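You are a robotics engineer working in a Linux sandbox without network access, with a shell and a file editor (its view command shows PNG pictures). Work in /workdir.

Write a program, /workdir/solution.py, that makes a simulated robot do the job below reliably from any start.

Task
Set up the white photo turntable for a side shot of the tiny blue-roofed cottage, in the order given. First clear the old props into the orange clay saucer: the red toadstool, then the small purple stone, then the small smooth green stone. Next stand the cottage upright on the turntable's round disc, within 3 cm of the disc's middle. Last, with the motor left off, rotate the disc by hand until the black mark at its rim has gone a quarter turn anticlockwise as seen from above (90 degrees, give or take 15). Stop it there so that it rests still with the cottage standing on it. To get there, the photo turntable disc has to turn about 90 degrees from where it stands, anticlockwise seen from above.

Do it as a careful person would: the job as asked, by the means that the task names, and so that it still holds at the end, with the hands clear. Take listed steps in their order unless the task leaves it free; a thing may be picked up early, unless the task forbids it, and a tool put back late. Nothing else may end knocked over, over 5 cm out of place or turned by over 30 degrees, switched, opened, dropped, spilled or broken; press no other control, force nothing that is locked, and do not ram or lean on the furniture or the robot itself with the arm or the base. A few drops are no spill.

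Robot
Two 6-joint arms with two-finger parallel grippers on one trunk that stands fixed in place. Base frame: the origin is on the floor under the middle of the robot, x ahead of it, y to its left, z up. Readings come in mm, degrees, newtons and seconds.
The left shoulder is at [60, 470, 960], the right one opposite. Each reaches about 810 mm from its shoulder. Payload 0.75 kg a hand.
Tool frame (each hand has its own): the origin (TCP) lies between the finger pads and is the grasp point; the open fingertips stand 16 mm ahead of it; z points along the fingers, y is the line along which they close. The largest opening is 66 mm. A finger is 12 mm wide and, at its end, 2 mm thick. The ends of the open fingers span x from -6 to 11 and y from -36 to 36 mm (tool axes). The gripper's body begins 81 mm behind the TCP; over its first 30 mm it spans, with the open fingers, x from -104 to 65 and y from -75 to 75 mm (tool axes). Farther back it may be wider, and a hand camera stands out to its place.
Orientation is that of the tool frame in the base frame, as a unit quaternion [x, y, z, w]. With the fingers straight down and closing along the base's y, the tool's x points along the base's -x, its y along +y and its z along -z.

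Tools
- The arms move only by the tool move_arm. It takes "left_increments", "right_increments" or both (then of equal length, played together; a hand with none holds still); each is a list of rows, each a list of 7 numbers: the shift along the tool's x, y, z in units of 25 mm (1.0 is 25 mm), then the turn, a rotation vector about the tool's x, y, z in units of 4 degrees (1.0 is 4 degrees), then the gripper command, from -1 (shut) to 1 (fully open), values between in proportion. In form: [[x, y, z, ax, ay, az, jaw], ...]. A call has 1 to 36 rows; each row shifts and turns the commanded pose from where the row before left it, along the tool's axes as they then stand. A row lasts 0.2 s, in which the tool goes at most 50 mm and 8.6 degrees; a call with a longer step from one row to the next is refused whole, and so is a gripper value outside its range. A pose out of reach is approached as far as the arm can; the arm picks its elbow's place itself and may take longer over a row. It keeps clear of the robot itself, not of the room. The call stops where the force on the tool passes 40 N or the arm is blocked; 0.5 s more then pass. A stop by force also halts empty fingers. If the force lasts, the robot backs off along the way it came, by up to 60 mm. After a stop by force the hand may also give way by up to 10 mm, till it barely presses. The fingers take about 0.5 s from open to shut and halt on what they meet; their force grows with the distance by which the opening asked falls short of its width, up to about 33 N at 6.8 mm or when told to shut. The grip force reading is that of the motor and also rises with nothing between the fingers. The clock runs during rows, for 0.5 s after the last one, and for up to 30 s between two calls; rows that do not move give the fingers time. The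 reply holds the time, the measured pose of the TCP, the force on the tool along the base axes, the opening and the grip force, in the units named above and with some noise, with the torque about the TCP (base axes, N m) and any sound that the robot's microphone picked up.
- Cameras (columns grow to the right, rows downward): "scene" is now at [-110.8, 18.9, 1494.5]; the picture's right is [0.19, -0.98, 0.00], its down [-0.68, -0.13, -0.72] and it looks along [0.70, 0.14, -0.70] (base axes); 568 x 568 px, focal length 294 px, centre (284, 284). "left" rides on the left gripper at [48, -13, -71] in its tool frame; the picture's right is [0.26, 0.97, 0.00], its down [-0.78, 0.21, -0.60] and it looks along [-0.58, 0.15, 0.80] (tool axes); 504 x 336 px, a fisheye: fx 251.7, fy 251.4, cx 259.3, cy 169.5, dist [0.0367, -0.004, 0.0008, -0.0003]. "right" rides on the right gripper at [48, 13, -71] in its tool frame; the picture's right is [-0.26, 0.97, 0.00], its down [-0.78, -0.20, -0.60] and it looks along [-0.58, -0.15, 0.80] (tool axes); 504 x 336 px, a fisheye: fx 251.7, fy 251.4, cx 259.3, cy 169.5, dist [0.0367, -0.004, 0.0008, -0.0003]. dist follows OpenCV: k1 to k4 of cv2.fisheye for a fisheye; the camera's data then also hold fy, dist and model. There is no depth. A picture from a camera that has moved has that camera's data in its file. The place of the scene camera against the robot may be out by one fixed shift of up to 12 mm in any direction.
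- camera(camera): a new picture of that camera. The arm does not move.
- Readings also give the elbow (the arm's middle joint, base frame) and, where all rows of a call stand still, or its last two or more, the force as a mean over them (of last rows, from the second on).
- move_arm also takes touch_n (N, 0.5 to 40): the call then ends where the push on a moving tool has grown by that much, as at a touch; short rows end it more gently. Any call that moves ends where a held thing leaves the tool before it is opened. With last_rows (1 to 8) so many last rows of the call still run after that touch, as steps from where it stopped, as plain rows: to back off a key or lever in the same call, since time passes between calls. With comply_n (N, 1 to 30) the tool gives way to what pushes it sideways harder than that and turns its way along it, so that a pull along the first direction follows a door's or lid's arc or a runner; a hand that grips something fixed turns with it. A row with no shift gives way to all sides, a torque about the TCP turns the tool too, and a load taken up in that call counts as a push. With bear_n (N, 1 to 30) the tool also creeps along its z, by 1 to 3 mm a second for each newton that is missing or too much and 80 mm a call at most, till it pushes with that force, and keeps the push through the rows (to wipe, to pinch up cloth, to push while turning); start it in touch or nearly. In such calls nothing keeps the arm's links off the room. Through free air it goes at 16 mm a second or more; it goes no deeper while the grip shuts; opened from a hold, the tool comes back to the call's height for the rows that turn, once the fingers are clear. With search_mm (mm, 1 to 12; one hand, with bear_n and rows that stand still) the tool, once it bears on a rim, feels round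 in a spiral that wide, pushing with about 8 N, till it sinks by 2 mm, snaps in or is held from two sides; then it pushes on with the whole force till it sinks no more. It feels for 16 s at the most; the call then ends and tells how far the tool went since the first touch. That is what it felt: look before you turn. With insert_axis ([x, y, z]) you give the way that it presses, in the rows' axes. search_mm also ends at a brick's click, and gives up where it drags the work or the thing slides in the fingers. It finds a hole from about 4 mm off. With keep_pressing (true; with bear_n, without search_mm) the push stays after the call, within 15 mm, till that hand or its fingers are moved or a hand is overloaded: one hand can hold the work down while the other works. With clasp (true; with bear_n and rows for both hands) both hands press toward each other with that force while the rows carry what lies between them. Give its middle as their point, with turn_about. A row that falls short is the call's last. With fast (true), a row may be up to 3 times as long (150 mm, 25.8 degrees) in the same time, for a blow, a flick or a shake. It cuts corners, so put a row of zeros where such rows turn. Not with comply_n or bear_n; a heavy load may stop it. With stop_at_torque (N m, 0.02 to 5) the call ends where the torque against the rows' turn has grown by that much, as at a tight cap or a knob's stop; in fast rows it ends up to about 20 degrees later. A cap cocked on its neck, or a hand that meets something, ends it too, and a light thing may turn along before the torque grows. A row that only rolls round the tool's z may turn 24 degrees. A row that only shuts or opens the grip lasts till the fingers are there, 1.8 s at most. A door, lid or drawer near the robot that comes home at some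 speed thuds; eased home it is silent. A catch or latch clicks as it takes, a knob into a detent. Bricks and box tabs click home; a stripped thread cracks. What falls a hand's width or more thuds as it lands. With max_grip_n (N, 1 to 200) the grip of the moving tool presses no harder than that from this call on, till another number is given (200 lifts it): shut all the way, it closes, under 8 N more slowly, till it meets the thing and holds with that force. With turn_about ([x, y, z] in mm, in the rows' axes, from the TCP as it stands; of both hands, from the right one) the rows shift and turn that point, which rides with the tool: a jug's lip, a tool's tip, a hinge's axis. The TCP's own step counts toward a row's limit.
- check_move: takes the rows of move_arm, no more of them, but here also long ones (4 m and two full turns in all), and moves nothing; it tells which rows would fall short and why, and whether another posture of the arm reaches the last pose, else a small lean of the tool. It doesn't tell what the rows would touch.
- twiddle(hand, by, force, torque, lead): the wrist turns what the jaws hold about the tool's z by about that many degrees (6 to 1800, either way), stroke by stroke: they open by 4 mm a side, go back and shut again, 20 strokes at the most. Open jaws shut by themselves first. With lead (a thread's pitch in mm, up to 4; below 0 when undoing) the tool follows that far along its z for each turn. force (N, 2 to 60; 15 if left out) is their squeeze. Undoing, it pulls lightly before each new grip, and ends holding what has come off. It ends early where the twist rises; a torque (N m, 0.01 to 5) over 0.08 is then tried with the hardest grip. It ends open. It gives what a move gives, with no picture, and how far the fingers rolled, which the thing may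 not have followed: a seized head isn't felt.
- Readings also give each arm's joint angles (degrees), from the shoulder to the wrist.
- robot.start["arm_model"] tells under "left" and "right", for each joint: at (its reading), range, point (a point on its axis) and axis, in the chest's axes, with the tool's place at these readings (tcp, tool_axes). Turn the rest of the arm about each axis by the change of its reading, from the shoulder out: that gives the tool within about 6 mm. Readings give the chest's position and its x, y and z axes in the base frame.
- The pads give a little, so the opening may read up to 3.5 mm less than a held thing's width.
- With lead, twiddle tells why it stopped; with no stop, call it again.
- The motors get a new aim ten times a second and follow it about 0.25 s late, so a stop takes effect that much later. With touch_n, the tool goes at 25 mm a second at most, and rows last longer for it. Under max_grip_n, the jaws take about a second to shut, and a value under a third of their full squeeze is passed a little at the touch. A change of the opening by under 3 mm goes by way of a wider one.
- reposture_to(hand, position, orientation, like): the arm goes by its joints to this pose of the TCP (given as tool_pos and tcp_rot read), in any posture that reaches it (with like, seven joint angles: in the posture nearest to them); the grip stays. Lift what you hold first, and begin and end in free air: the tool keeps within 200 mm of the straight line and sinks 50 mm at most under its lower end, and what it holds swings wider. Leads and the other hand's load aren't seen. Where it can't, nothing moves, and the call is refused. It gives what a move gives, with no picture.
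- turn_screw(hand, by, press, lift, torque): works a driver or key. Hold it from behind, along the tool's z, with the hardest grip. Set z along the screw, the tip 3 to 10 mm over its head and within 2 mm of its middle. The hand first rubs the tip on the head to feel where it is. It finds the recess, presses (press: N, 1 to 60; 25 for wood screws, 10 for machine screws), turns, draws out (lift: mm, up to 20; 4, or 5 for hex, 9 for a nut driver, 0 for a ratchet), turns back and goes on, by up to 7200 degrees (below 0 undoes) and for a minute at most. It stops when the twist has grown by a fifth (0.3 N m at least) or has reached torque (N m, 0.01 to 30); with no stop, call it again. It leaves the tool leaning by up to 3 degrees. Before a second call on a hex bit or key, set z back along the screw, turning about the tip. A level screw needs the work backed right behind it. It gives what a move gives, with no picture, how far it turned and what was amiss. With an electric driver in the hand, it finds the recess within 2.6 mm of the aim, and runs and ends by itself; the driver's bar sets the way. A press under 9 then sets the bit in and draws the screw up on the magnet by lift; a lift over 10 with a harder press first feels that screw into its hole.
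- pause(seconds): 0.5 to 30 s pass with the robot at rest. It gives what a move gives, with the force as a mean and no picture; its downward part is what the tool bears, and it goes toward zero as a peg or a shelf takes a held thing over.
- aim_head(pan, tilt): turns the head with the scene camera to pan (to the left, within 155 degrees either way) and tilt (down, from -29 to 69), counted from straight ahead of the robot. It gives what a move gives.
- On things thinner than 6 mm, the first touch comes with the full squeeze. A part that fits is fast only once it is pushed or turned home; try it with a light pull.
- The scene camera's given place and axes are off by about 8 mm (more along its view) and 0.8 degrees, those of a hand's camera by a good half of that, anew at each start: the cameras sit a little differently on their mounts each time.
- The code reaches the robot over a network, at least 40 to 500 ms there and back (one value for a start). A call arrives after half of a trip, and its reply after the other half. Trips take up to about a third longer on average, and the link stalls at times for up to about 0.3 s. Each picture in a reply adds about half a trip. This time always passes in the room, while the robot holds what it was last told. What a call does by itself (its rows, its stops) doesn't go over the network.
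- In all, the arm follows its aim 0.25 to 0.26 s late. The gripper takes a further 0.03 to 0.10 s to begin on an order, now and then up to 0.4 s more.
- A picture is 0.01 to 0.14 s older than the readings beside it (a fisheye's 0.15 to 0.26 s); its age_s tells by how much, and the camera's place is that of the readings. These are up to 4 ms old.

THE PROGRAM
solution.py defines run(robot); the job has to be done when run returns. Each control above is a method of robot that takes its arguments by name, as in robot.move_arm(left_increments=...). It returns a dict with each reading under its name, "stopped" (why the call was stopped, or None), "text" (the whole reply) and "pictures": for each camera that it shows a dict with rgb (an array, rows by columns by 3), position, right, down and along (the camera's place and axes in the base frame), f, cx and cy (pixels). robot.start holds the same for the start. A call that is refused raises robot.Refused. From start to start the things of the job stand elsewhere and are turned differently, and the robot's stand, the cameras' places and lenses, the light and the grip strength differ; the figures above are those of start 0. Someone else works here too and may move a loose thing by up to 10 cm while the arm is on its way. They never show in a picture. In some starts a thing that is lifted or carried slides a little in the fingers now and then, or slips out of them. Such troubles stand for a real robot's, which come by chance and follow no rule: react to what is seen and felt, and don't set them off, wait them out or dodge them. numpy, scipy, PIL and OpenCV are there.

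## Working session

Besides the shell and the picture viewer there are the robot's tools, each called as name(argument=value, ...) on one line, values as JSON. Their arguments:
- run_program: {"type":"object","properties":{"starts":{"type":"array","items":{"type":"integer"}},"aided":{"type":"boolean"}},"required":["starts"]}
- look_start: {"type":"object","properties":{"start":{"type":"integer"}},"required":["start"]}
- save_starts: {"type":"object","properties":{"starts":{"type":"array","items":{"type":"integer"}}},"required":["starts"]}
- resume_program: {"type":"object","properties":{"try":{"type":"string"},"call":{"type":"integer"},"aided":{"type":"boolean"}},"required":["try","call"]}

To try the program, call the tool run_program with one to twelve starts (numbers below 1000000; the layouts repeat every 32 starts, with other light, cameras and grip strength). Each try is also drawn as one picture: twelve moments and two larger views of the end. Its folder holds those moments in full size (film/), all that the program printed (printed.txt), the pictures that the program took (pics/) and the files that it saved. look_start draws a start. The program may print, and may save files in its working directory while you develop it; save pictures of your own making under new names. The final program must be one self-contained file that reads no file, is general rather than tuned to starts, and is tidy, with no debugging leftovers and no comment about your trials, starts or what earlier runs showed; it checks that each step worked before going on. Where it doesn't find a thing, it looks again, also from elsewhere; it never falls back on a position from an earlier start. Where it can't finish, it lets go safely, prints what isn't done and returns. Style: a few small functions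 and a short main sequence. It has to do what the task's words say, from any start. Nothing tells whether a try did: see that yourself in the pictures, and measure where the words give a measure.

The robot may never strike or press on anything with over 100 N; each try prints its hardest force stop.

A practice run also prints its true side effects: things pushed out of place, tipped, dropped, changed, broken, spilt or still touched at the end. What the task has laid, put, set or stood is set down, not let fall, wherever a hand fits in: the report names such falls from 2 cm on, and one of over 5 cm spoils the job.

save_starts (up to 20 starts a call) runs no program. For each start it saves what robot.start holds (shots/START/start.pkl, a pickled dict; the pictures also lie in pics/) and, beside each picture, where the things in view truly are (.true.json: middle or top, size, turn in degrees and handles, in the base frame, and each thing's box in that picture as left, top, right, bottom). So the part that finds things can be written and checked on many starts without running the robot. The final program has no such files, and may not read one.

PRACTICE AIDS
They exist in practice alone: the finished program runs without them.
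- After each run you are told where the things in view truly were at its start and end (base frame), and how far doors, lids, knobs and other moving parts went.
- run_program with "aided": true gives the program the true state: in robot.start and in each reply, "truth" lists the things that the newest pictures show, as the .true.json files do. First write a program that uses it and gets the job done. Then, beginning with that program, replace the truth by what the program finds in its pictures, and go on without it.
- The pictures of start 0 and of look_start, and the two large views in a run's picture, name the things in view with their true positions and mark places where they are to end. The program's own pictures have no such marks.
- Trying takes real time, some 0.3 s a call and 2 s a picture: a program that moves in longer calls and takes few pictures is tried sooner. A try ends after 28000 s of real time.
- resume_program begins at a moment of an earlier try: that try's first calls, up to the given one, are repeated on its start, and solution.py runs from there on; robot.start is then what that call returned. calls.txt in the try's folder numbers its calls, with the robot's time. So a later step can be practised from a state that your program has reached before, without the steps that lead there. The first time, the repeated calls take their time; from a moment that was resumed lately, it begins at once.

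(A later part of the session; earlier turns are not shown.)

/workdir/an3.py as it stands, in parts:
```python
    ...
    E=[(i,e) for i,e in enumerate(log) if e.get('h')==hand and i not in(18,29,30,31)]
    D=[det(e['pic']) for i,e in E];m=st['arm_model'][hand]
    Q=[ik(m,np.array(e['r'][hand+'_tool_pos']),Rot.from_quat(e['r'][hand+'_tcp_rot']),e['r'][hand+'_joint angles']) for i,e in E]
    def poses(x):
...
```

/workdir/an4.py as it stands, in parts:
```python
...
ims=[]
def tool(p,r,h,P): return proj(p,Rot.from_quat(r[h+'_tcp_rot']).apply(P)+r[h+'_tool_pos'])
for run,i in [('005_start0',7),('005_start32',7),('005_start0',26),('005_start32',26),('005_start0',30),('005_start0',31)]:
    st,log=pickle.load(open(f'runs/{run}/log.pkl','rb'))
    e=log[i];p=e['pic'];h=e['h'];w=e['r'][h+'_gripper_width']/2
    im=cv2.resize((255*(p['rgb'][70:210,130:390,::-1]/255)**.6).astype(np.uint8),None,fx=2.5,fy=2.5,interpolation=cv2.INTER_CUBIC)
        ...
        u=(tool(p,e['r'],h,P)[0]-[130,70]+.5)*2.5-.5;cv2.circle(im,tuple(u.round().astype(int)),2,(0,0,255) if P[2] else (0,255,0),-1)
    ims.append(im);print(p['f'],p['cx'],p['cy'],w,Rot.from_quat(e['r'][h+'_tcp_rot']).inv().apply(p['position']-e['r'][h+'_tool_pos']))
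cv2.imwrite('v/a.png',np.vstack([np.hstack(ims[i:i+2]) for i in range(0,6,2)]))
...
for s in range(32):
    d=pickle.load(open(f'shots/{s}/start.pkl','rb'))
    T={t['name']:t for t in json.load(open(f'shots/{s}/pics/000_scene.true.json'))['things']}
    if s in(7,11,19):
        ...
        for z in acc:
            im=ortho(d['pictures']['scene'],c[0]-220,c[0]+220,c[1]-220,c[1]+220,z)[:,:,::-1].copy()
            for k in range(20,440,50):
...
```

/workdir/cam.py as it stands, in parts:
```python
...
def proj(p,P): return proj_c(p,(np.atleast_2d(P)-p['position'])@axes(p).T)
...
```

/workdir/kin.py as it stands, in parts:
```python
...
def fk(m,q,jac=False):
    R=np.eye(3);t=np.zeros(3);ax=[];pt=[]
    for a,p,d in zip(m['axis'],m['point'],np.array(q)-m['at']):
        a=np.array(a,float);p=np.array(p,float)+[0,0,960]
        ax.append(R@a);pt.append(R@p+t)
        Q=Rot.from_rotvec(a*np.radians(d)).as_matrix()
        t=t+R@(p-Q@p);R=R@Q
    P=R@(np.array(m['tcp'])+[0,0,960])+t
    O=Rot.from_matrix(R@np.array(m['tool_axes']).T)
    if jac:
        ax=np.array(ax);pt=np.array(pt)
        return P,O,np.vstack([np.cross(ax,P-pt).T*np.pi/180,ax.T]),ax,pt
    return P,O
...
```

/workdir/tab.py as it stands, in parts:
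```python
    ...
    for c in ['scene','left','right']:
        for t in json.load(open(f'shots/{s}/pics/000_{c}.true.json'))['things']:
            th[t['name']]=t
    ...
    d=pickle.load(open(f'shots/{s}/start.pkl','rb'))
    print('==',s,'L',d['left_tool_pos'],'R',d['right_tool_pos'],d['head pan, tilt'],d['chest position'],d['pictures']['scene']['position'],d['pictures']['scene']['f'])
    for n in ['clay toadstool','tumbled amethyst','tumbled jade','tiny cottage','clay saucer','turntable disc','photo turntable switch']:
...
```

run_program(starts=[9], aided=true)

```text
start 9: the program ran to its end; ended at 62 s after 49 calls; force stops 0; side effects: turntable disc is still touched; picture: runs/006_start9/film.png
truly, at the start (base frame, mm): clay toadstool middle [565.0, 262.0, 1002.0], turned -135.0 degrees; clay saucer middle [349.0, -37.0, 889.0], turned -69.0 degrees; tumbled amethyst middle [510.0, 194.0, 997.0], turned 87.0 degrees; tumbled jade middle [345.0, -200.0, 889.0], turned -51.0 degrees; tiny cottage middle [448.0, -83.0, 898.0], turned -1.0 degrees; turntable disc top [490.0, 220.0, 988.0], turned -90.0 degrees; photo turntable disc middle [490.0, 220.0, 982.0], turned to 0.0 degrees (shut 0.0, open 360.0); clip jar clip middle [374.0, -498.0, 1047.0], turned to 0.0 degrees (shut 0.0, open 150.0); clip jar lid middle [429.0, -498.0, 1052.0], turned to -0.0 degrees (shut 0.0, open 220.0); clip jar clip middle [374.0, -338.0, 1047.0], turned to 0.0 degrees (shut 0.0, open 150.0); clip jar lid middle [429.0, -338.0, 1052.0], turned to -0.0 degrees (shut 0.0, open 220.0); clip jar middle [430.0, -498.0, 962.0], turned -90.0 degrees; small spray bottle trigger middle [539.0, -558.0, 1060.0], turned to -0.0 degrees (shut 0.0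, open 20.0); photo turntable switch middle [327.0, 320.0, 932.0], turned to 0.0 degrees (shut 0.0, open 90.0); clip jar middle [430.0, -338.0, 962.0], turned -90.0 degrees; small spray bottle middle [570.0, -558.0, 992.0], turned 0.0 degrees
truly, at the end (base frame, mm): clay toadstool middle [456.0, 299.0, 1002.0], turned -51.0 degrees; clay saucer middle [348.0, -36.0, 889.0], turned -69.0 degrees; tumbled amethyst middle [518.0, 237.0, 997.0], turned 171.0 degrees; tumbled jade middle [345.0, -200.0, 889.0], turned -51.0 degrees; tiny cottage middle [448.0, -83.0, 898.0], turned -1.0 degrees; turntable disc top [490.0, 220.0, 988.0], turned -6.0 degrees; photo turntable disc middle [490.0, 220.0, 982.0], turned to 84.2 degrees (shut 0.0, open 360.0); clip jar clip middle [374.0, -498.0, 1047.0], turned to 0.0 degrees (shut 0.0, open 150.0); clip jar lid middle [429.0, -498.0, 1052.0], turned to -0.0 degrees (shut 0.0, open 220.0); clip jar clip middle [374.0, -338.0, 1047.0], turned to 0.0 degrees (shut 0.0, open 150.0); clip jar lid middle [429.0, -338.0, 1052.0], turned to -0.0 degrees (shut 0.0, open 220.0); clip jar middle [430.0, -498.0, 962.0], turned -90.0 degrees; photo turntable switch middle [327.0, 320.0, 932.0], turned to 0.0 degrees (shut 0.0, open 90.0); small spray bottle trigger middle [539.0, -558.0, 1060.0], turned to -0.0 degrees (shut 0.0, open 20.0); tampers drawer middle [439.0, 158.0, 736.0], slid to 0.0 (shut 0.0, open 270.0); clip jar middle [430.0, -338.0, 962.0], turned -90.0 degrees
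truly, parts that move: photo turntable disc turns from 0 (shut) to 360 (open) degrees: 0 at the start, 0 to 84.4 on the way, 84.2 at the end; clip jar clip turns from 0 (shut) to 150 (open) degrees: 0 at the start, 0 to 0 on the way, 0 at the end; clip jar lid turns from 0 (shut) to 220 (open) degrees: -0 at the start, -0 to -0 on the way, -0 at the end; clip jar clip turns from 0 (shut) to 150 (open) degrees: 0 at the start, 0 to 0 on the way, 0 at the end; clip jar lid turns from 0 (shut) to 220 (open) degrees: -0 at the start, -0 to -0 on the way, -0 at the end; small spray bottle trigger turns from 0 (shut) to 20 (open) degrees: -0 at the start, -0 to -0 on the way, -0 at the end; photo turntable switch turns from 0 (shut) to 90 (open) degrees: 0 at the start, 0 to 0 on the way, 0 at the end; tampers drawer slides from 0 (shut) to 270 (open) mm: 0 at the start, 0 to 0 on the way, 0 at the end
```

```bash
cd /workdir; cat runs/006*/out.txt | tr -s ' '
```

```text
rep 1.4 [ 400. 220. 1060.] [ 399.2 219. 1058.3] [ 0.3 -0.2 0.3] [3.2, -2.5, 6.5] [-1.9 -2.3 -0.4] [0.0] 
dn 2.4 [ 400. 220. 1025.] [ 398.8 219.4 1022.2] [0.3 0.1 0.2] [2.4, -3.2, 6.1] [-1.9 -2.2 -0.3] [0.0] 
s 3.1 [ 400. 220. 1022.] [ 399.2 219.3 1019.7] [ 0.3 -0. 0.2] [3.7, -3.7, 7.8] [-2.5 -3. -0.5] [0.0] 
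s 3.9 [ 400. 220. 1020.] [ 399.2 219.3 1017.5] [ 0.3 -0. 0.2] [3.1, -2.7, 6.6] [-2.1 -2.4 -0.4] [0.0] 
s 4.7 [ 400. 220. 1018.] [ 399.2 219.5 1015.8] [ 0.3 -0. 0.2] [3.5, -3.0, 6.7] [-2.1 -2.6 -0.4] [0.0] 
s 5.5 [ 400. 220. 1016.] [ 399.1 219.4 1014.2] [ 0.3 -0.1 0.3] [3.4, -2.2, 6.8] [-2.2 -2.5 -0.3] [0.0] 
s 6.2 [ 400. 220. 1014.] [ 398.7 219.9 1011. ] [0.3 0.2 0.2] [3.1, -3.7, 6.2] [-1.9 -2.5 -0.5] [0.0] 
s 7.0 [ 400. 220. 1012.] [ 399.2 219.6 1009.9] [ 0.3 -0. 0.2] [2.5, -2.8, 7.0] [-2.3 -2.5 -0.3] [0.0] 
s 7.8 [ 400. 220. 1010.] [ 399. 219.6 1008.4] [0.2 0. 0.2] [2.3, -2.8, 6.9] [-2.3 -2.4 -0.3] [0.0] 
s 8.6 [ 400. 220. 1008.] [ 399.3 219.8 1007. ] [ 0.2 -0.1 0.3] [2.5, -1.5, 6.6] [-2.2 -2.1 -0.1] [0.0] 
s 9.3 [ 400. 220. 1006.] [ 399.5 219.5 1005.5] [ 0.3 -0.3 0.4] [4.7, -3.8, 11.0] [-3.9 -4.2 -0.7] [0.1] 
s 10.1 [ 400. 220. 1004.] [ 399.6 218.5 1005.5] [ 0.1 -0.4 0.3] [9.1, -8.8, 16.9] [-5.9 -7.3 -1.9] [0.8] 
s 10.9 [ 400. 220. 1002.] [ 399.6 218.3 1005.5] [-0.1 -0.5 0.3] [8.6, -7.8, 19.5] [-7.1 -7.9 -1.7] [0.9] 
s 11.7 [ 400. 220. 1000.] [ 399.6 218.2 1005.5] [-0.4 -0.6 0.4] [8.0, -6.5, 19.8] [-7.3 -7.7 -1.5] [1.0] 
up 12.9 [ 400. 220. 1060.] [ 398.4 220.4 1051.6] [ 0.2 1.3 -0.6] [-12.2, 8.7, -8.2] [1.7 4.8 2.6] [0.0] 
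dn 13.8 [ 400. 220. 1025.] [ 399.1 219.9 1021.6] [0.3 0.2 0.1] [4.1, -2.8, 6.8] [-2.2 -2.7 -0.6] [0.0] 
touch 18.6 [400. 220. 990.] [ 398.8 220.1 1005.8] [-0.2 -2.8 3.6] [-9.8, 6.8, -5.6] [1.3 4. 1.9] [0.0] stopped in row 21 (left hand): the force on the tool changed by as much as was asked; the commanded pose now lies on the row's line, as far along as the tool got
['time: 18.6', "left joints allow a turn about the tool's z of: [170.0, -170.0]", 'head pan, tilt: [13.4, 48.6]', "stopped in row 21 (left hand): the force on the tool changed by as much as was asked; the commanded pose now lies on the row's line, as far along as the tool got"]
zero 19.3 [400. 220. 990.] [ 398.1 220.4 1006.8] [-0.2 -3. 4. ] [-12.2, 8.8, -6.9] [1.8 5.1 2.6] [0.0] 
up 20.5 [ 400. 220. 1050.] [ 399.3 220.5 1066.4] [ 0.6 -3.9 4.1] [-13.3, 10.1, -8.8] [1.5 5.1 2.9] [0.0] 
rep 21.4 [ 400. 220. 1060.] [ 400.1 219.6 1056.4] [ 0.6 -0.1 0.3] [4.4, -3.5, 6.5] [-1.8 -2.5 -0.7] [0.0] 
ov 23.3 [ 380. 60. 1140.] [ 382.1 60.1 1121.5] [1.6 0.3 1. ] [-3.6, 5.1, -6.0] [2.6 3.6 2.2] [0.0] 
ov 25.3 [ 330. -150. 1100.] [ 343.9 -97.8 1098.6] [-1.7 -0.2 3. ] [-5.2, 12.0, -4.1] [0.7 1.9 2.6] [0.0] 
dn 27.4 [ 330. -150. 920.] [341.4 -97. 924.8] [-10.8 18.7 -7.1] [2.5, -4.3, 5.5] [-3.3 -3. -1. ] [0.0] 
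s 28.1 [ 330. -150. 914.] [341.1 -96.5 918.7] [-10.8 18.8 -7.2] [2.4, -3.7, 5.9] [-3.4 -3. -0.9] [0.0] 
s 28.9 [ 330. -150. 912.] [341.2 -96.9 916.1] [-10.7 18.6 -7.2] [1.8, -4.2, 6.3] [-3.7 -3.2 -1. ] [0.0] 
s 29.7 [ 330. -150. 910.] [341.1 -96.5 914.1] [-10.7 18.7 -7.2] [2.2, -2.9, 5.9] [-3.4 -2.7 -0.7] [0.0] 
s 30.5 [ 330. -150. 908.] [341.3 -96.7 912.5] [-10.7 18.7 -7.4] [2.5, -4.1, 6.2] [-3.7 -3.2 -1. ] [0.0] 
s 31.3 [ 330. -150. 906.] [341.2 -96.8 910.3] [-10.6 18.5 -7.1] [2.4, -4.8, 5.6] [-3.4 -3.1 -1.1] [0.0] 
s 32.1 [ 330. -150. 904.] [341. -96.8 908.6] [-10.6 18.4 -7.1] [2.8, -4.1, 6.3] [-3.7 -3.3 -1. ] [0.0] 
s 32.9 [ 330. -150. 902.] [341.2 -96.9 906.8] [-10.6 18.4 -7.1] [1.2, -3.1, 5.5] [-3.1 -2.5 -0.7] [0.0] 
s 33.7 [ 330. -150. 900.] [341.5 -97.4 905.9] [-10.5 18.2 -7.1] [3.8, -6.4, 7.2] [-4.5 -4.3 -1.5] [0.0] 
s 34.4 [ 330. -150. 898.] [341.7 -97.8 905.5] [-10.6 18.2 -7.2] [2.2, -5.4, 6.6] [-4. -3.6 -1.2] [0.0] 
s 35.2 [ 330. -150. 896.] [342. -98.2 905.1] [-10.7 18.1 -7.4] [3.3, -8.5, 8.0] [-5.1 -5. -1.9] [0.0] 
s 36.0 [ 330. -150. 894.] [342.1 -98.5 904.9] [-10.8 18. -7.3] [2.6, -5.3, 8.9] [-5.5 -4.6 -1.5] [0.0] 
s 36.8 [ 330. -150. 892.] [341.8 -99.3 904.2] [-10.9 17.9 -7.4] [1.9, -4.3, 9.5] [-5.8 -4.5 -1.4] [0.0] 
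s 37.5 [ 330. -150. 890.] [342. -99.7 903.8] [-10.9 17.8 -7.4] [3.7, -7.2, 10.1] [-6.4 -5.6 -2. ] [0.0] 
up 38.7 [ 330. -150. 960.] [340.9 -95.7 933.4] [-9.6 21.4 -8.6] [-0.8, 0.9, -8.5] [5. 3.3 0.7] [0.0] 
dn 39.7 [ 330. -150. 920.] [340.7 -96.5 915.9] [-10.1 18.8 -7.2] [5.5, -9.4, 3.5] [-2.3 -3.6 -1.8] [0.0] 
touch 41.2 [ 330. -150. 880.] [340.3 -95.8 913.1] [-12. 15.2 -1.7] [-5.8, 12.2, -3.1] [2.2 4.1 2.2] [0.0] stopped in row 5 (left hand): the force on the tool changed by as much as was asked; the commanded pose now lies on the row's line, as far along as the tool got
zero 42.0 [ 330. -150. 880.] [340.4 -95.8 913.2] [-12. 15.2 -1.6] [-2.9, 6.5, -2.1] [1.3 2.3 1.1] [0.0] 
up 44.1 [ 330. -150. 1100.] [ 343.2 -97.8 1100.7] [-1.8 -0.3 3.2] [-3.9, 8.0, -2.0] [-0.4 0.5 1.3] [0.0] 
rep 45.8 [ 390. 220. 1140.] [ 395.4 214.2 1125.1] [ 2.1 -0. -0.4] [15.5, -12.6, 9.3] [-1.1 -5.2 -4.4] [0.0] 
dn 47.2 [ 390. 220. 1025.] [ 390.6 218.2 1011.5] [ 2. -0.2 0.4] [13.5, -10.7, 4.5] [-0.6 -4.9 -3.1] [0.0] 
touch 50.6 [390. 220. 990.] [ 390. 218.4 1005. ] [ 0.6 -3.7 4.3] [2.6, -1.8, 2.8] [-1. -1.6 -0.6] [0.2] stopped in row 14 (left hand): the force on the tool changed by as much as was asked; the commanded pose now lies on the row's line, as far along as the tool got
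arc 53.2 [403.4 170. 990. ] [ 401. 169.2 1005.5] [-1.4 -0.9 1.1] [-12.4, 8.9, 9.5] [-5.3 0.2 2.7] [27.9] 
arc 55.8 [440. 133.4 990. ] [ 435.5 129.5 1005.5] [-1.9 0.2 -0.4] [-15.3, 9.9, 10.3] [-6.3 -0.1 3.2] [56.5] 
arc 58.4 [490. 120. 990.] [ 483.7 111.7 1005.6] [-2.8 2.3 -2.1] [-19.6, 12.5, 9.4] [-6.6 -0.3 4.2] [84.4] 
['time: 58.4', "left joints allow a turn about the tool's z of: [170.0, -170.0]", 'head pan, tilt: [13.4, 48.6]']
up 59.4 [ 490. 120. 1050.] [ 483.6 113.8 1005.6] [ 3.6 0.1 -3.6] [-7.9, 1.6, 4.6] [-3.3 -1.1 0.9] [84.1] 
p 61.9 [ 490. 120. 1050.] [ 484.1 114.3 1005.5] [ 3.6 0.3 -3.7] [-6.9, 0.5, 3.7] [-2.7 -1. 0.7] [84.2] 
```

```bash
cd /workdir
cat > an5.py <<'E'
from cam import *
import pickle,json
np.set_printoptions(precision=2,suppress=True,linewidth=200)
def chroma(rgb):
    L=np.log(rgb.astype(np.float32)+8);return L[...,0]-L[...,1],L[...,2]-L[...,1],rgb.max(-1)
acc={}
for s in range(32):
    d=pickle.load(open(f'shots/{s}/start.pkl','rb'))
    for c in d['pictures']:
        p=d['pictures'][c]
        T={t['name']:t for t in json.load(open(f'shots/{s}/pics/000_{c}.true.json'))['things']}
        a,b,v=chroma(cv2.GaussianBlur(p['rgb'],(0,0),.7))
        for n,sc in [('clay toadstool',a),('tumbled amethyst',b+a),('tumbled jade',-a),('tiny cottage',b-a),('clay saucer',a),('wood',a)]:
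            t=T.get(n if n!='wood' else 'tumbled jade')
            if not t or 'box' not in t: continue
            l,tp,r,bt=t['box'];N=max(4,int((r-l)*(bt-tp)*.25));g=5 if c=='scene' else 14
            sl=np.s_[max(tp-g,0):bt+g,max(l-g,0):r+g]
            x=np.where(v[sl]>60,sc[sl],-9).ravel();i=np.argsort(-x)[:N] if n!='wood' else np.where(x>0)[0]
            if len(i): acc.setdefault((n,c=='scene'),[]).append([np.median(k[sl].ravel()[i]) for k in (a,b,v)])
for k in sorted(acc):
    A=np.array(acc[k]);print(k,len(A),*[np.percentile(A[:,j],[0,10,50,90,100]) for j in range(3)])
ims=[]
for s in [1,4,8,14,15,26,24,13]:
    p=pickle.load(open(f'shots/{s}/start.pkl','rb'))['pictures']['scene']
    T={t['name']:t for t in json.load(open(f'shots/{s}/pics/000_scene.true.json'))['things']};c=np.array(T['turntable disc']['top'])
    u=proj(p,c+[0,-380,-80])[0].astype(int);u[0]=min(u[0],448);sl=np.s_[u[1]-80:u[1]+70,u[0]-120:u[0]+120]
    a,b,v=chroma(cv2.GaussianBlur(p['rgb'],(0,0),.7))
    uv=proj(p,np.array([c+[x,y,-108] for x in range(-180,150,10) for y in range(-450,-190,10)])).astype(int)
    a0,b0=np.median(a[uv[:,1],uv[:,0]]),np.median(b[uv[:,1],uv[:,0]])
    g=lambda x:np.repeat(np.clip(128+x[sl]*500,0,255).astype(np.uint8)[...,None],3,2)
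    ims.append(np.hstack([p['rgb'][sl][...,::-1],g(a-a0),g(b-b0)]))
cv2.imwrite('v/a.png',np.vstack([np.hstack(ims[i:i+2]) for i in range(0,8,2)]))
E
python3 an5.py | tr -s ' '
```

```text
('clay saucer', False) 51 [0.16 0.27 0.59 0.67 0.77] [-0.54 -0.51 -0.46 -0.35 0.03] [ 86. 140. 200. 245. 254.]
('clay saucer', True) 32 [0.47 0.55 0.64 0.69 0.72] [-0.59 -0.55 -0.5 -0.46 -0.42] [148. 167.15 204. 242.8 251. ]
('clay toadstool', False) 28 [0.12 0.65 0.9 1.08 1.13] [-0.39 -0.35 -0.24 -0.15 -0.14] [ 64. 191.5 227. 239.95 244.5 ]
('clay toadstool', True) 32 [0.4 0.42 0.63 0.83 0.89] [-0.28 -0.25 -0.16 -0.09 -0.08] [165.5 182.2 210.25 226.4 230.5 ]
('tiny cottage', False) 32 [-0.24 -0.22 -0.04 0.22 0.28] [-0.37 -0.27 0.07 0.17 0.38] [ 94. 102.9 164.5 239.9 254. ]
('tiny cottage', True) 32 [-0.3 -0.16 -0.1 -0.02 0.05] [-0.05 0.03 0.1 0.18 0.23] [ 80. 100.7 127. 165.2 254. ]
('tumbled amethyst', False) 28 [-0.02 0.22 0.28 0.33 0.95] [-0.26 0.18 0.3 0.36 0.38] [143. 169.1 194. 230.6 238. ]
('tumbled amethyst', True) 29 [0.1 0.17 0.24 0.28 0.31] [0.23 0.24 0.27 0.33 0.36] [148.5 167.7 189.5 217.8 230.5]
('tumbled jade', False) 38 [-0.33 -0.3 -0.24 -0.08 0.29] [-1.48 -0.32 -0.28 -0.22 0.13] [ 99.5 126.4 184.75 217.85 225.5 ]
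('tumbled jade', True) 32 [-0.39 -0.3 -0.25 -0.2 -0.16] [-0.34 -0.31 -0.27 -0.24 -0.19] [137. 151.1 188.75 227.9 233. ]
('wood', False) 38 [0.13 0.15 0.23 0.28 0.45] [-0.43 -0.37 -0.32 -0.24 -0.2 ] [137. 148.7 206. 239.3 254. ]
('wood', True) 32 [0.12 0.18 0.25 0.29 0.31] [-0.42 -0.38 -0.33 -0.3 -0.27] [132. 174.15 192.5 235.7 253. ]
```

View /workdir/v/a.png

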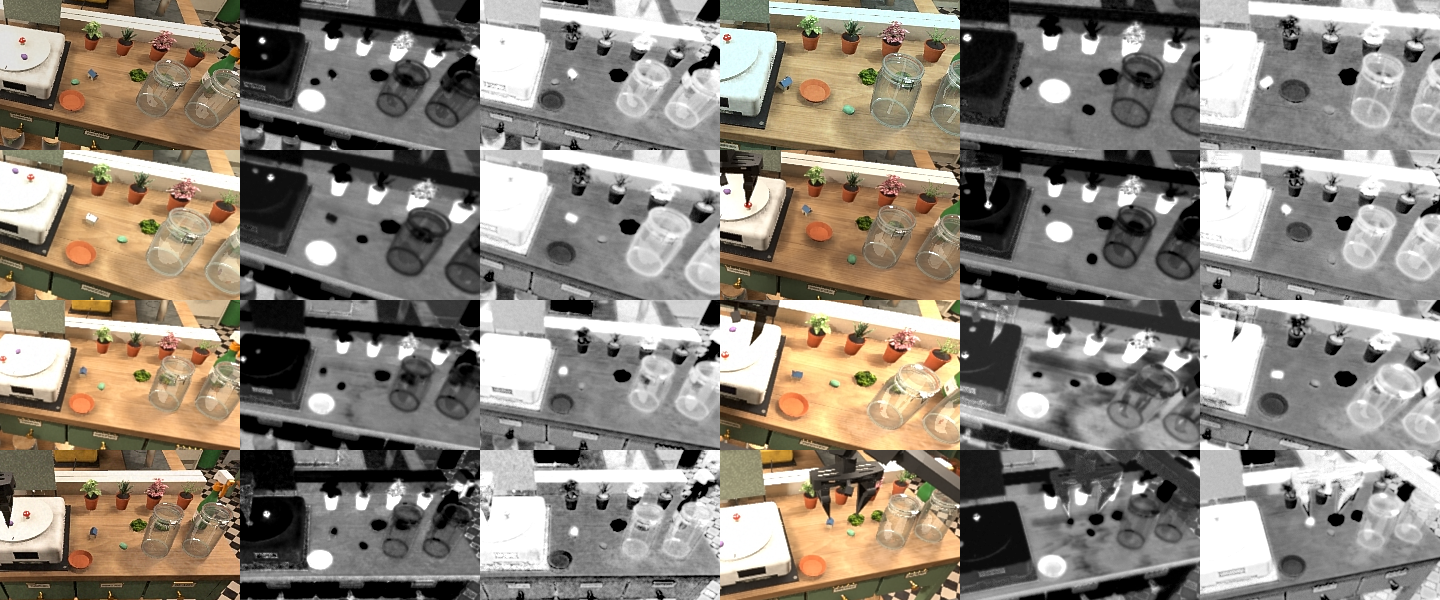

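```bash
cd /workdir; cat > core.py <<'E'
import cv2
import numpy as np
from scipy.optimize import least_squares
from scipy.spatial import cKDTree
from scipy.spatial.transform import Rotation

BENCH, DISC = 880.0, 988.0
X, Y, Z = np.eye(3)
SHOULDER, ELBOW, WRIST = 1, 2, 4
JOINTS = [0, 1, 3, 4, 5, 6]

def frame(shift=(0, 0, 0), turn=(0, 0, 0)):
    pose = np.eye(4)
    pose[:3, :3] = cv2.Rodrigues(np.radians(turn))[0]
    pose[:3, 3] = shift
    return pose

def turn_of(pose):
    return Rotation.from_matrix(pose[:3, :3]).as_rotvec(degrees=True)

def carry(pose, points):
    return np.asarray(points) @ pose[:3, :3].T + pose[:3, 3]

def bearing(v):
    return np.degrees(np.arctan2(v[1], v[0]))

def hand_pose(point, heading, lean):
    return frame(point, heading * Z) @ frame(turn=(180 - lean) * Y)

class View:
    def __init__(self, picture):
        self.pose = frame(picture['position'])
        self.pose[:3, :3] = np.column_stack([picture[k] for k in ('right', 'down', 'along')])
        self.focal = np.array([picture['f'], picture.get('fy', picture['f'])])
        self.centre = np.array([picture['cx'], picture['cy']])
        self.lens = np.append(picture['dist'][::-1], 1) if 'dist' in picture else None
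        self.rgb = cv2.GaussianBlur(picture['rgb'].astype(np.float32), (0, 0), 0.7)
        r, g, b = cv2.split(np.log(self.rgb + 8))
        self.red, self.blue, self.light = r - g, b - g, self.rgb.max(axis=2)

    def pixels(self, points):
        v = (np.asarray(points) - self.pose[:3, 3]) @ self.pose[:3, :3]
        side = np.linalg.norm(v[..., :2], axis=-1, keepdims=True) + 1e-9
        angle = np.minimum(np.arctan2(side, v[..., 2:]), 1.5)
        radius = np.tan(angle) if self.lens is None else angle * np.polyval(self.lens, angle ** 2)
        return v[..., :2] / side * radius * self.focal + self.centre

    def on_level(self, pixels, z):
        v = (np.asarray(pixels) - self.centre) / self.focal
        radius = np.linalg.norm(v, axis=-1, keepdims=True) + 1e-9
        angle = np.arctan(radius)
        for _ in range(0 if self.lens is None else 6):
            angle = radius / np.polyval(self.lens, angle ** 2)
        rays = np.concatenate([v / radius * np.sin(angle), np.cos(angle)], axis=-1) @ self.pose[:3, :3].T
        return self.pose[:3, 3] + rays * (z - self.pose[2, 3]) / np.minimum(rays[..., 2:], -1e-3)

    def sample(self, image, points):
        at = np.clip(np.rint(self.pixels(points)), 0, np.array(image.shape[1::-1]) - 1).astype(int)
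        return image[at[..., 1], at[..., 0]]

class Arm:
    def __init__(self, robot, hand):
        self.robot, self.hand, self.opening = robot, hand, 66.0
        model, chest = robot.start['arm_model'][hand], np.array(robot.start['chest position'])
        self.axes, self.zero, self.limits, points = (np.array(model[k])[JOINTS] for k in ('axis', 'at', 'range', 'point'))
        self.points, self.tool = points + chest, frame(model['tcp'] + chest)
        self.tool[:3, :3] = np.transpose(model['tool_axes'])
        self.shoulder = self.points[SHOULDER]
        self.offset = np.zeros(6)
        self.read(robot.start)
        self.aim = self.joints

    def chain(self, joints):
        pose, points = np.eye(4), []
        for axis, point, angle in zip(self.axes, self.points, joints - self.zero):
            points.append(carry(pose, point))
            step = frame(point, axis * angle)
            step[:3, 3] -= step[:3, :3] @ point
            pose = pose @ step
        return pose @ self.tool, points

    def solve(self, pose, start=(0, 20, 70, 0, 80, 0), shoulder=None, bend=28):
        def error(joints):
            got = np.linalg.inv(pose) @ self.chain(joints)[0]
            held = 0 if shoulder is None else 30 * (joints[SHOULDER] - shoulder)
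            return np.r_[got[:3, 3], 0.4 * turn_of(got), held, 5 * max(0, bend - joints[ELBOW])]
        return least_squares(error, np.add(start, 1e-3), x_scale=10, xtol=1e-5, ftol=1e-5, gtol=1e-4).x

    def read(self, reply):
        pose = frame(reply[self.hand + '_tool_pos'], Rotation.from_quat(reply[self.hand + '_tcp_rot']).as_rotvec(degrees=True))
        self.joints = self.solve(pose, np.array(reply[self.hand + '_joint angles'])[JOINTS], bend=0)
        self.pose = self.chain(self.joints + self.offset)[0]
        self.width, self.stopped = reply[self.hand + '_gripper_width'], reply['stopped']

    def play(self, aims, pace=30, rest=0):
        rows = []
        for aim in aims:
            ends = [self.chain(q)[0] for q in np.linspace(self.aim, aim, 9)]
            steps = [np.linalg.inv(a) @ b for a, b in zip(ends, ends[1:])]
            count = int(8 * max(max(np.linalg.norm(s[:3, 3]) / pace, np.linalg.norm(turn_of(s)) / 8) for s in steps)) + 1
            ends = [self.chain(q)[0] for q in np.linspace(self.aim, aim, count + 1)]
            steps = [np.linalg.inv(a) @ b for a, b in zip(ends, ends[1:])]
            rows += [np.r_[s[:3, 3] / 25, turn_of(s) / 4] for s in steps]
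            self.aim = aim
        rows = [[*map(float, row), self.opening / 33 - 1] for row in rows + [np.zeros(6)] * rest]
        for first in range(0, len(rows), 36):
            self.read(self.robot.move_arm(**{self.hand + '_increments': rows[first:first + 36]}))
            if self.stopped:
                print('STOP',self.stopped)
                self.aim = self.joints
                return

    def lead(self, joints):
        goal = joints - self.offset
        rising = goal < self.joints - 0.3
        return goal - np.where(rising, (0, 2.2, 1.2, 0, 0, 0), (0, 0.3, 0, 0, 0, 0))

    def jump(self, joints):
        self.aim = self.lead(joints)
        pose = self.chain(self.aim)[0]
        self.read(self.robot.reposture_to(hand=self.hand, position=pose[:3, 3].tolist(), like=np.insert(self.aim, 2, 0).tolist(),
                                          orientation=Rotation.from_matrix(pose[:3, :3]).as_quat().tolist()))

    def park(self):
        self.jump(np.array([-25., -22, 75, 0, 100, 0]))

    def gaze(self, target, back, swing, roll, height):
        heading = bearing(target - self.shoulder) + swing
        reach = np.clip(np.linalg.norm((target - self.shoulder)[:2]) - back, 250, 540)
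        eye = carry(frame(self.shoulder * (1, 1, 0), heading * Z), (reach, 0, height))
        pose, sight = hand_pose(eye, heading, 0), (target - eye) / np.linalg.norm(target - eye)
        sight = sight @ pose[:3, :3]
        tip = np.cross(Z, sight)
        tip *= np.degrees(np.arccos(sight[2])) / (np.linalg.norm(tip) + 1e-9)
        return self.solve(pose @ frame(turn=tip) @ frame(turn=roll * Z) @ frame(turn=14 * Y))
E
cat > solution.py <<'E'
import sys; sys.path.insert(0,'/workdir')
from core import *
import pickle
def run(robot):
    T={t['name']:np.array(t.get('centre',t.get('top'))) for t in robot.start['truth']}
    C=T['turntable disc'];B=C+[-50,-330,-108]
    L,R=Arm(robot,'left'),Arm(robot,'right');log=[]
    def shot(tag,a,q=None):
        if a: a.read(robot.pause(seconds=.5))
        h=a.hand if a else 'scene';r=robot.camera(camera=h)
        log.append(dict(tag=tag,h=h,pic=r['pictures'][h],truth=r['truth'],q=a and a.joints,want=q,aim=a and a.aim,w=a and a.width))
    L.park();R.park();robot.aim_head(pan=2,tilt=46);shot('scene',None)
    for a,tour in ((L,[(C,170,8,0,1170),(C,60,0,70,1110),(C,90,-8,-70,1130),(B,280,0,0,1170),(B,100,0,-70,1170),(B,150,-10,70,1170)]),
                   (R,[(B,220,0,0,1180),(B,60,0,-70,1160),(B,100,12,70,1160),(C,250,0,0,1160),(B,140,-6,30,1170)])):
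        for t in tour:
            q=a.gaze(*t);a.jump(q);shot('tour',a,q)
        for n in (['clay toadstool','tumbled amethyst'] if a is L else ['tumbled jade','tiny cottage','clay saucer']):
            p=T[n]*[1,1,0];hd=bearing(p-a.shoulder)+(-35 if a is L else 0);z=988 if a is L else 880
            q=a.solve(hand_pose(p+1150*Z,hd,10));a.play([a.lead(q)])
            for dz in (120,60):
                q=a.solve(hand_pose(p+(z+dz)*Z,hd,10));a.play([a.lead(q)]);shot(n,a,q)
            if a is L:
                d=carry(frame(turn=(hd+35)*Z),X)
                q=a.solve(hand_pose(p+1050*Z-80*d,hd+35,0));a.play([a.lead(q)])
                q=a.solve(hand_pose(p+1050*Z-80*d,hd+35,50));a.play([a.lead(q)]);shot(n,a,q)
            q=a.solve(hand_pose(p+1150*Z,hd,10));a.play([a.lead(q)])
        a.park()
    shot('scene',None)
    pickle.dump((robot.start,log),open('log.pkl','wb'))
E
cat > t1.py <<'E'
from core import *
import pickle,time,types
np.set_printoptions(precision=1,suppress=True,linewidth=200)
rb=types.SimpleNamespace(start=pickle.load(open('shots/11/start.pkl','rb')))
L,R=Arm(rb,'left'),Arm(rb,'right')
print(L.chain(np.array([-25., -22, 75, 0, 100, 0]))[0])
for C in np.array([(440,320,988.),(590,170,988)]):
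  B=C+[-50,-330,-108]
  for a,tour in ((L,[(C,170,8,0,1170),(C,60,0,70,1110),(C,90,-8,-70,1130),(B,280,0,0,1170),(B,100,0,-70,1170),(B,150,-10,70,1170)]),(R,[(B,220,0,0,1180),(B,60,0,-70,1160),(B,100,12,70,1160),(C,250,0,0,1160),(B,140,-6,30,1170)])):
    for t in tour:
        t0=time.time();q=a.gaze(*t);print(q,a.chain(q)[0][:3,3],round(time.time()-t0,3))
v=View(rb.start['pictures']['scene'])
for px in ([(217,211.3),(304.3,218)],[(228.8,268.8),(300,275.8)]):
    for z in range(900,1300,10):
        P=v.on_level(px,z)
        if abs(P[:,1].mean()-270)<5: print(P.ravel())
E
python3 t1.py
```

```text
[[  -0.8   -0.4    0.4  307.7]
 [  -0.4    0.9    0.2  585.3]
 [  -0.5   -0.    -0.9 1263.1]
 [   0.     0.     0.     1. ]]
[ -3.  -32.4 103.2  20.8  88.3 -15.1] [ 303.2  411.4 1170. ] 0.011
[ 30.8 -14.5  99.6 -16.9  76.5 -56.4] [ 384.2  342.  1110. ] 0.01
[ 34.7 -22.7 103.2  -8.6  75.1  72.9] [ 337.1  313.  1130. ] 0.012
[ 55.5 -27.2  99.9   0.   77.3  -0. ] [ 231.4  220.7 1170. ] 0.014
[ 49.5  24.1  36.1  15.2 106.5  67.8] [ 333.4   72.4 1170. ] 0.013
[ 81.    6.6  68.2 -35.4  92.8 -56.5] [ 239.4   76.5 1170. ] 0.014
[ 54.4 -13.6  84.3   0.   87.1  -0. ] [ 261.8 -188.8 1180. ] 0.011
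[ 60.2  30.2  28.  -15.7 107.5 -70.3] [ 354.9  -59.  1159.7] 0.015
[ 70.5  19.6  44.6 -10.  104.4  69.7] [ 247.   -43.1 1160. ] 0.012
[64.3  6.3 76.2  0.  48.7 -0. ] [ 294.1   16.6 1160. ] 0.012
[ 39.4   9.7  58.8  19.8 100.9  23.9] [ 343.3 -151.6 1170. ] 0.01
[ 10.4   2.1  72.6  25.2  83.  -11.8] [ 468.4  309.  1170. ] 0.008
[ 35.2  22.6  53.3 -15.7  81.1 -61.7] [ 530.1  203.9 1110. ] 0.01
[ 44.   19.2  54.8 -17.2  84.1  72.8] [ 471.7  154.  1130. ] 0.01
[52.7 14.3 54.8  0.  81.  -0. ] [ 370.3   62.7 1170. ] 0.011
[46.6 16.9 54.2 17.4 74.9 59.6] [ 387.4   40.4 1170. ] 0.01
[ 76.8  22.6  49.9 -41.5  83.1 -54.5] [ 307.8   -9.9 1170. ] 0.013
[ 32.9 -12.6  83.3   0.   87.1  -0. ] [ 355.2 -279.4 1180. ] 0.01
[ 38.7  30.4  28.  -15.7 106.1 -70.3] [ 489.3 -192.8 1159.7] 0.01
[ 49.1  21.3  41.9 -10.3 105.5  69.5] [ 394.2 -137.5 1160. ] 0.011
[50.4  8.3 71.7  0.  54.6 -0. ] [ 404.4  -54.1 1160. ] 0.011
[ 18.   11.   57.1  19.9 101.4  24.1] [ 444.9 -275.1 1170. ] 0.009
[ 654.   400.7 1190.   661.1  136.2 1190. ]
[678.6 399.2 970.  690.3 146.5 970. ]
[664.1 392.2 980.  675.6 144.2 980. ]
```

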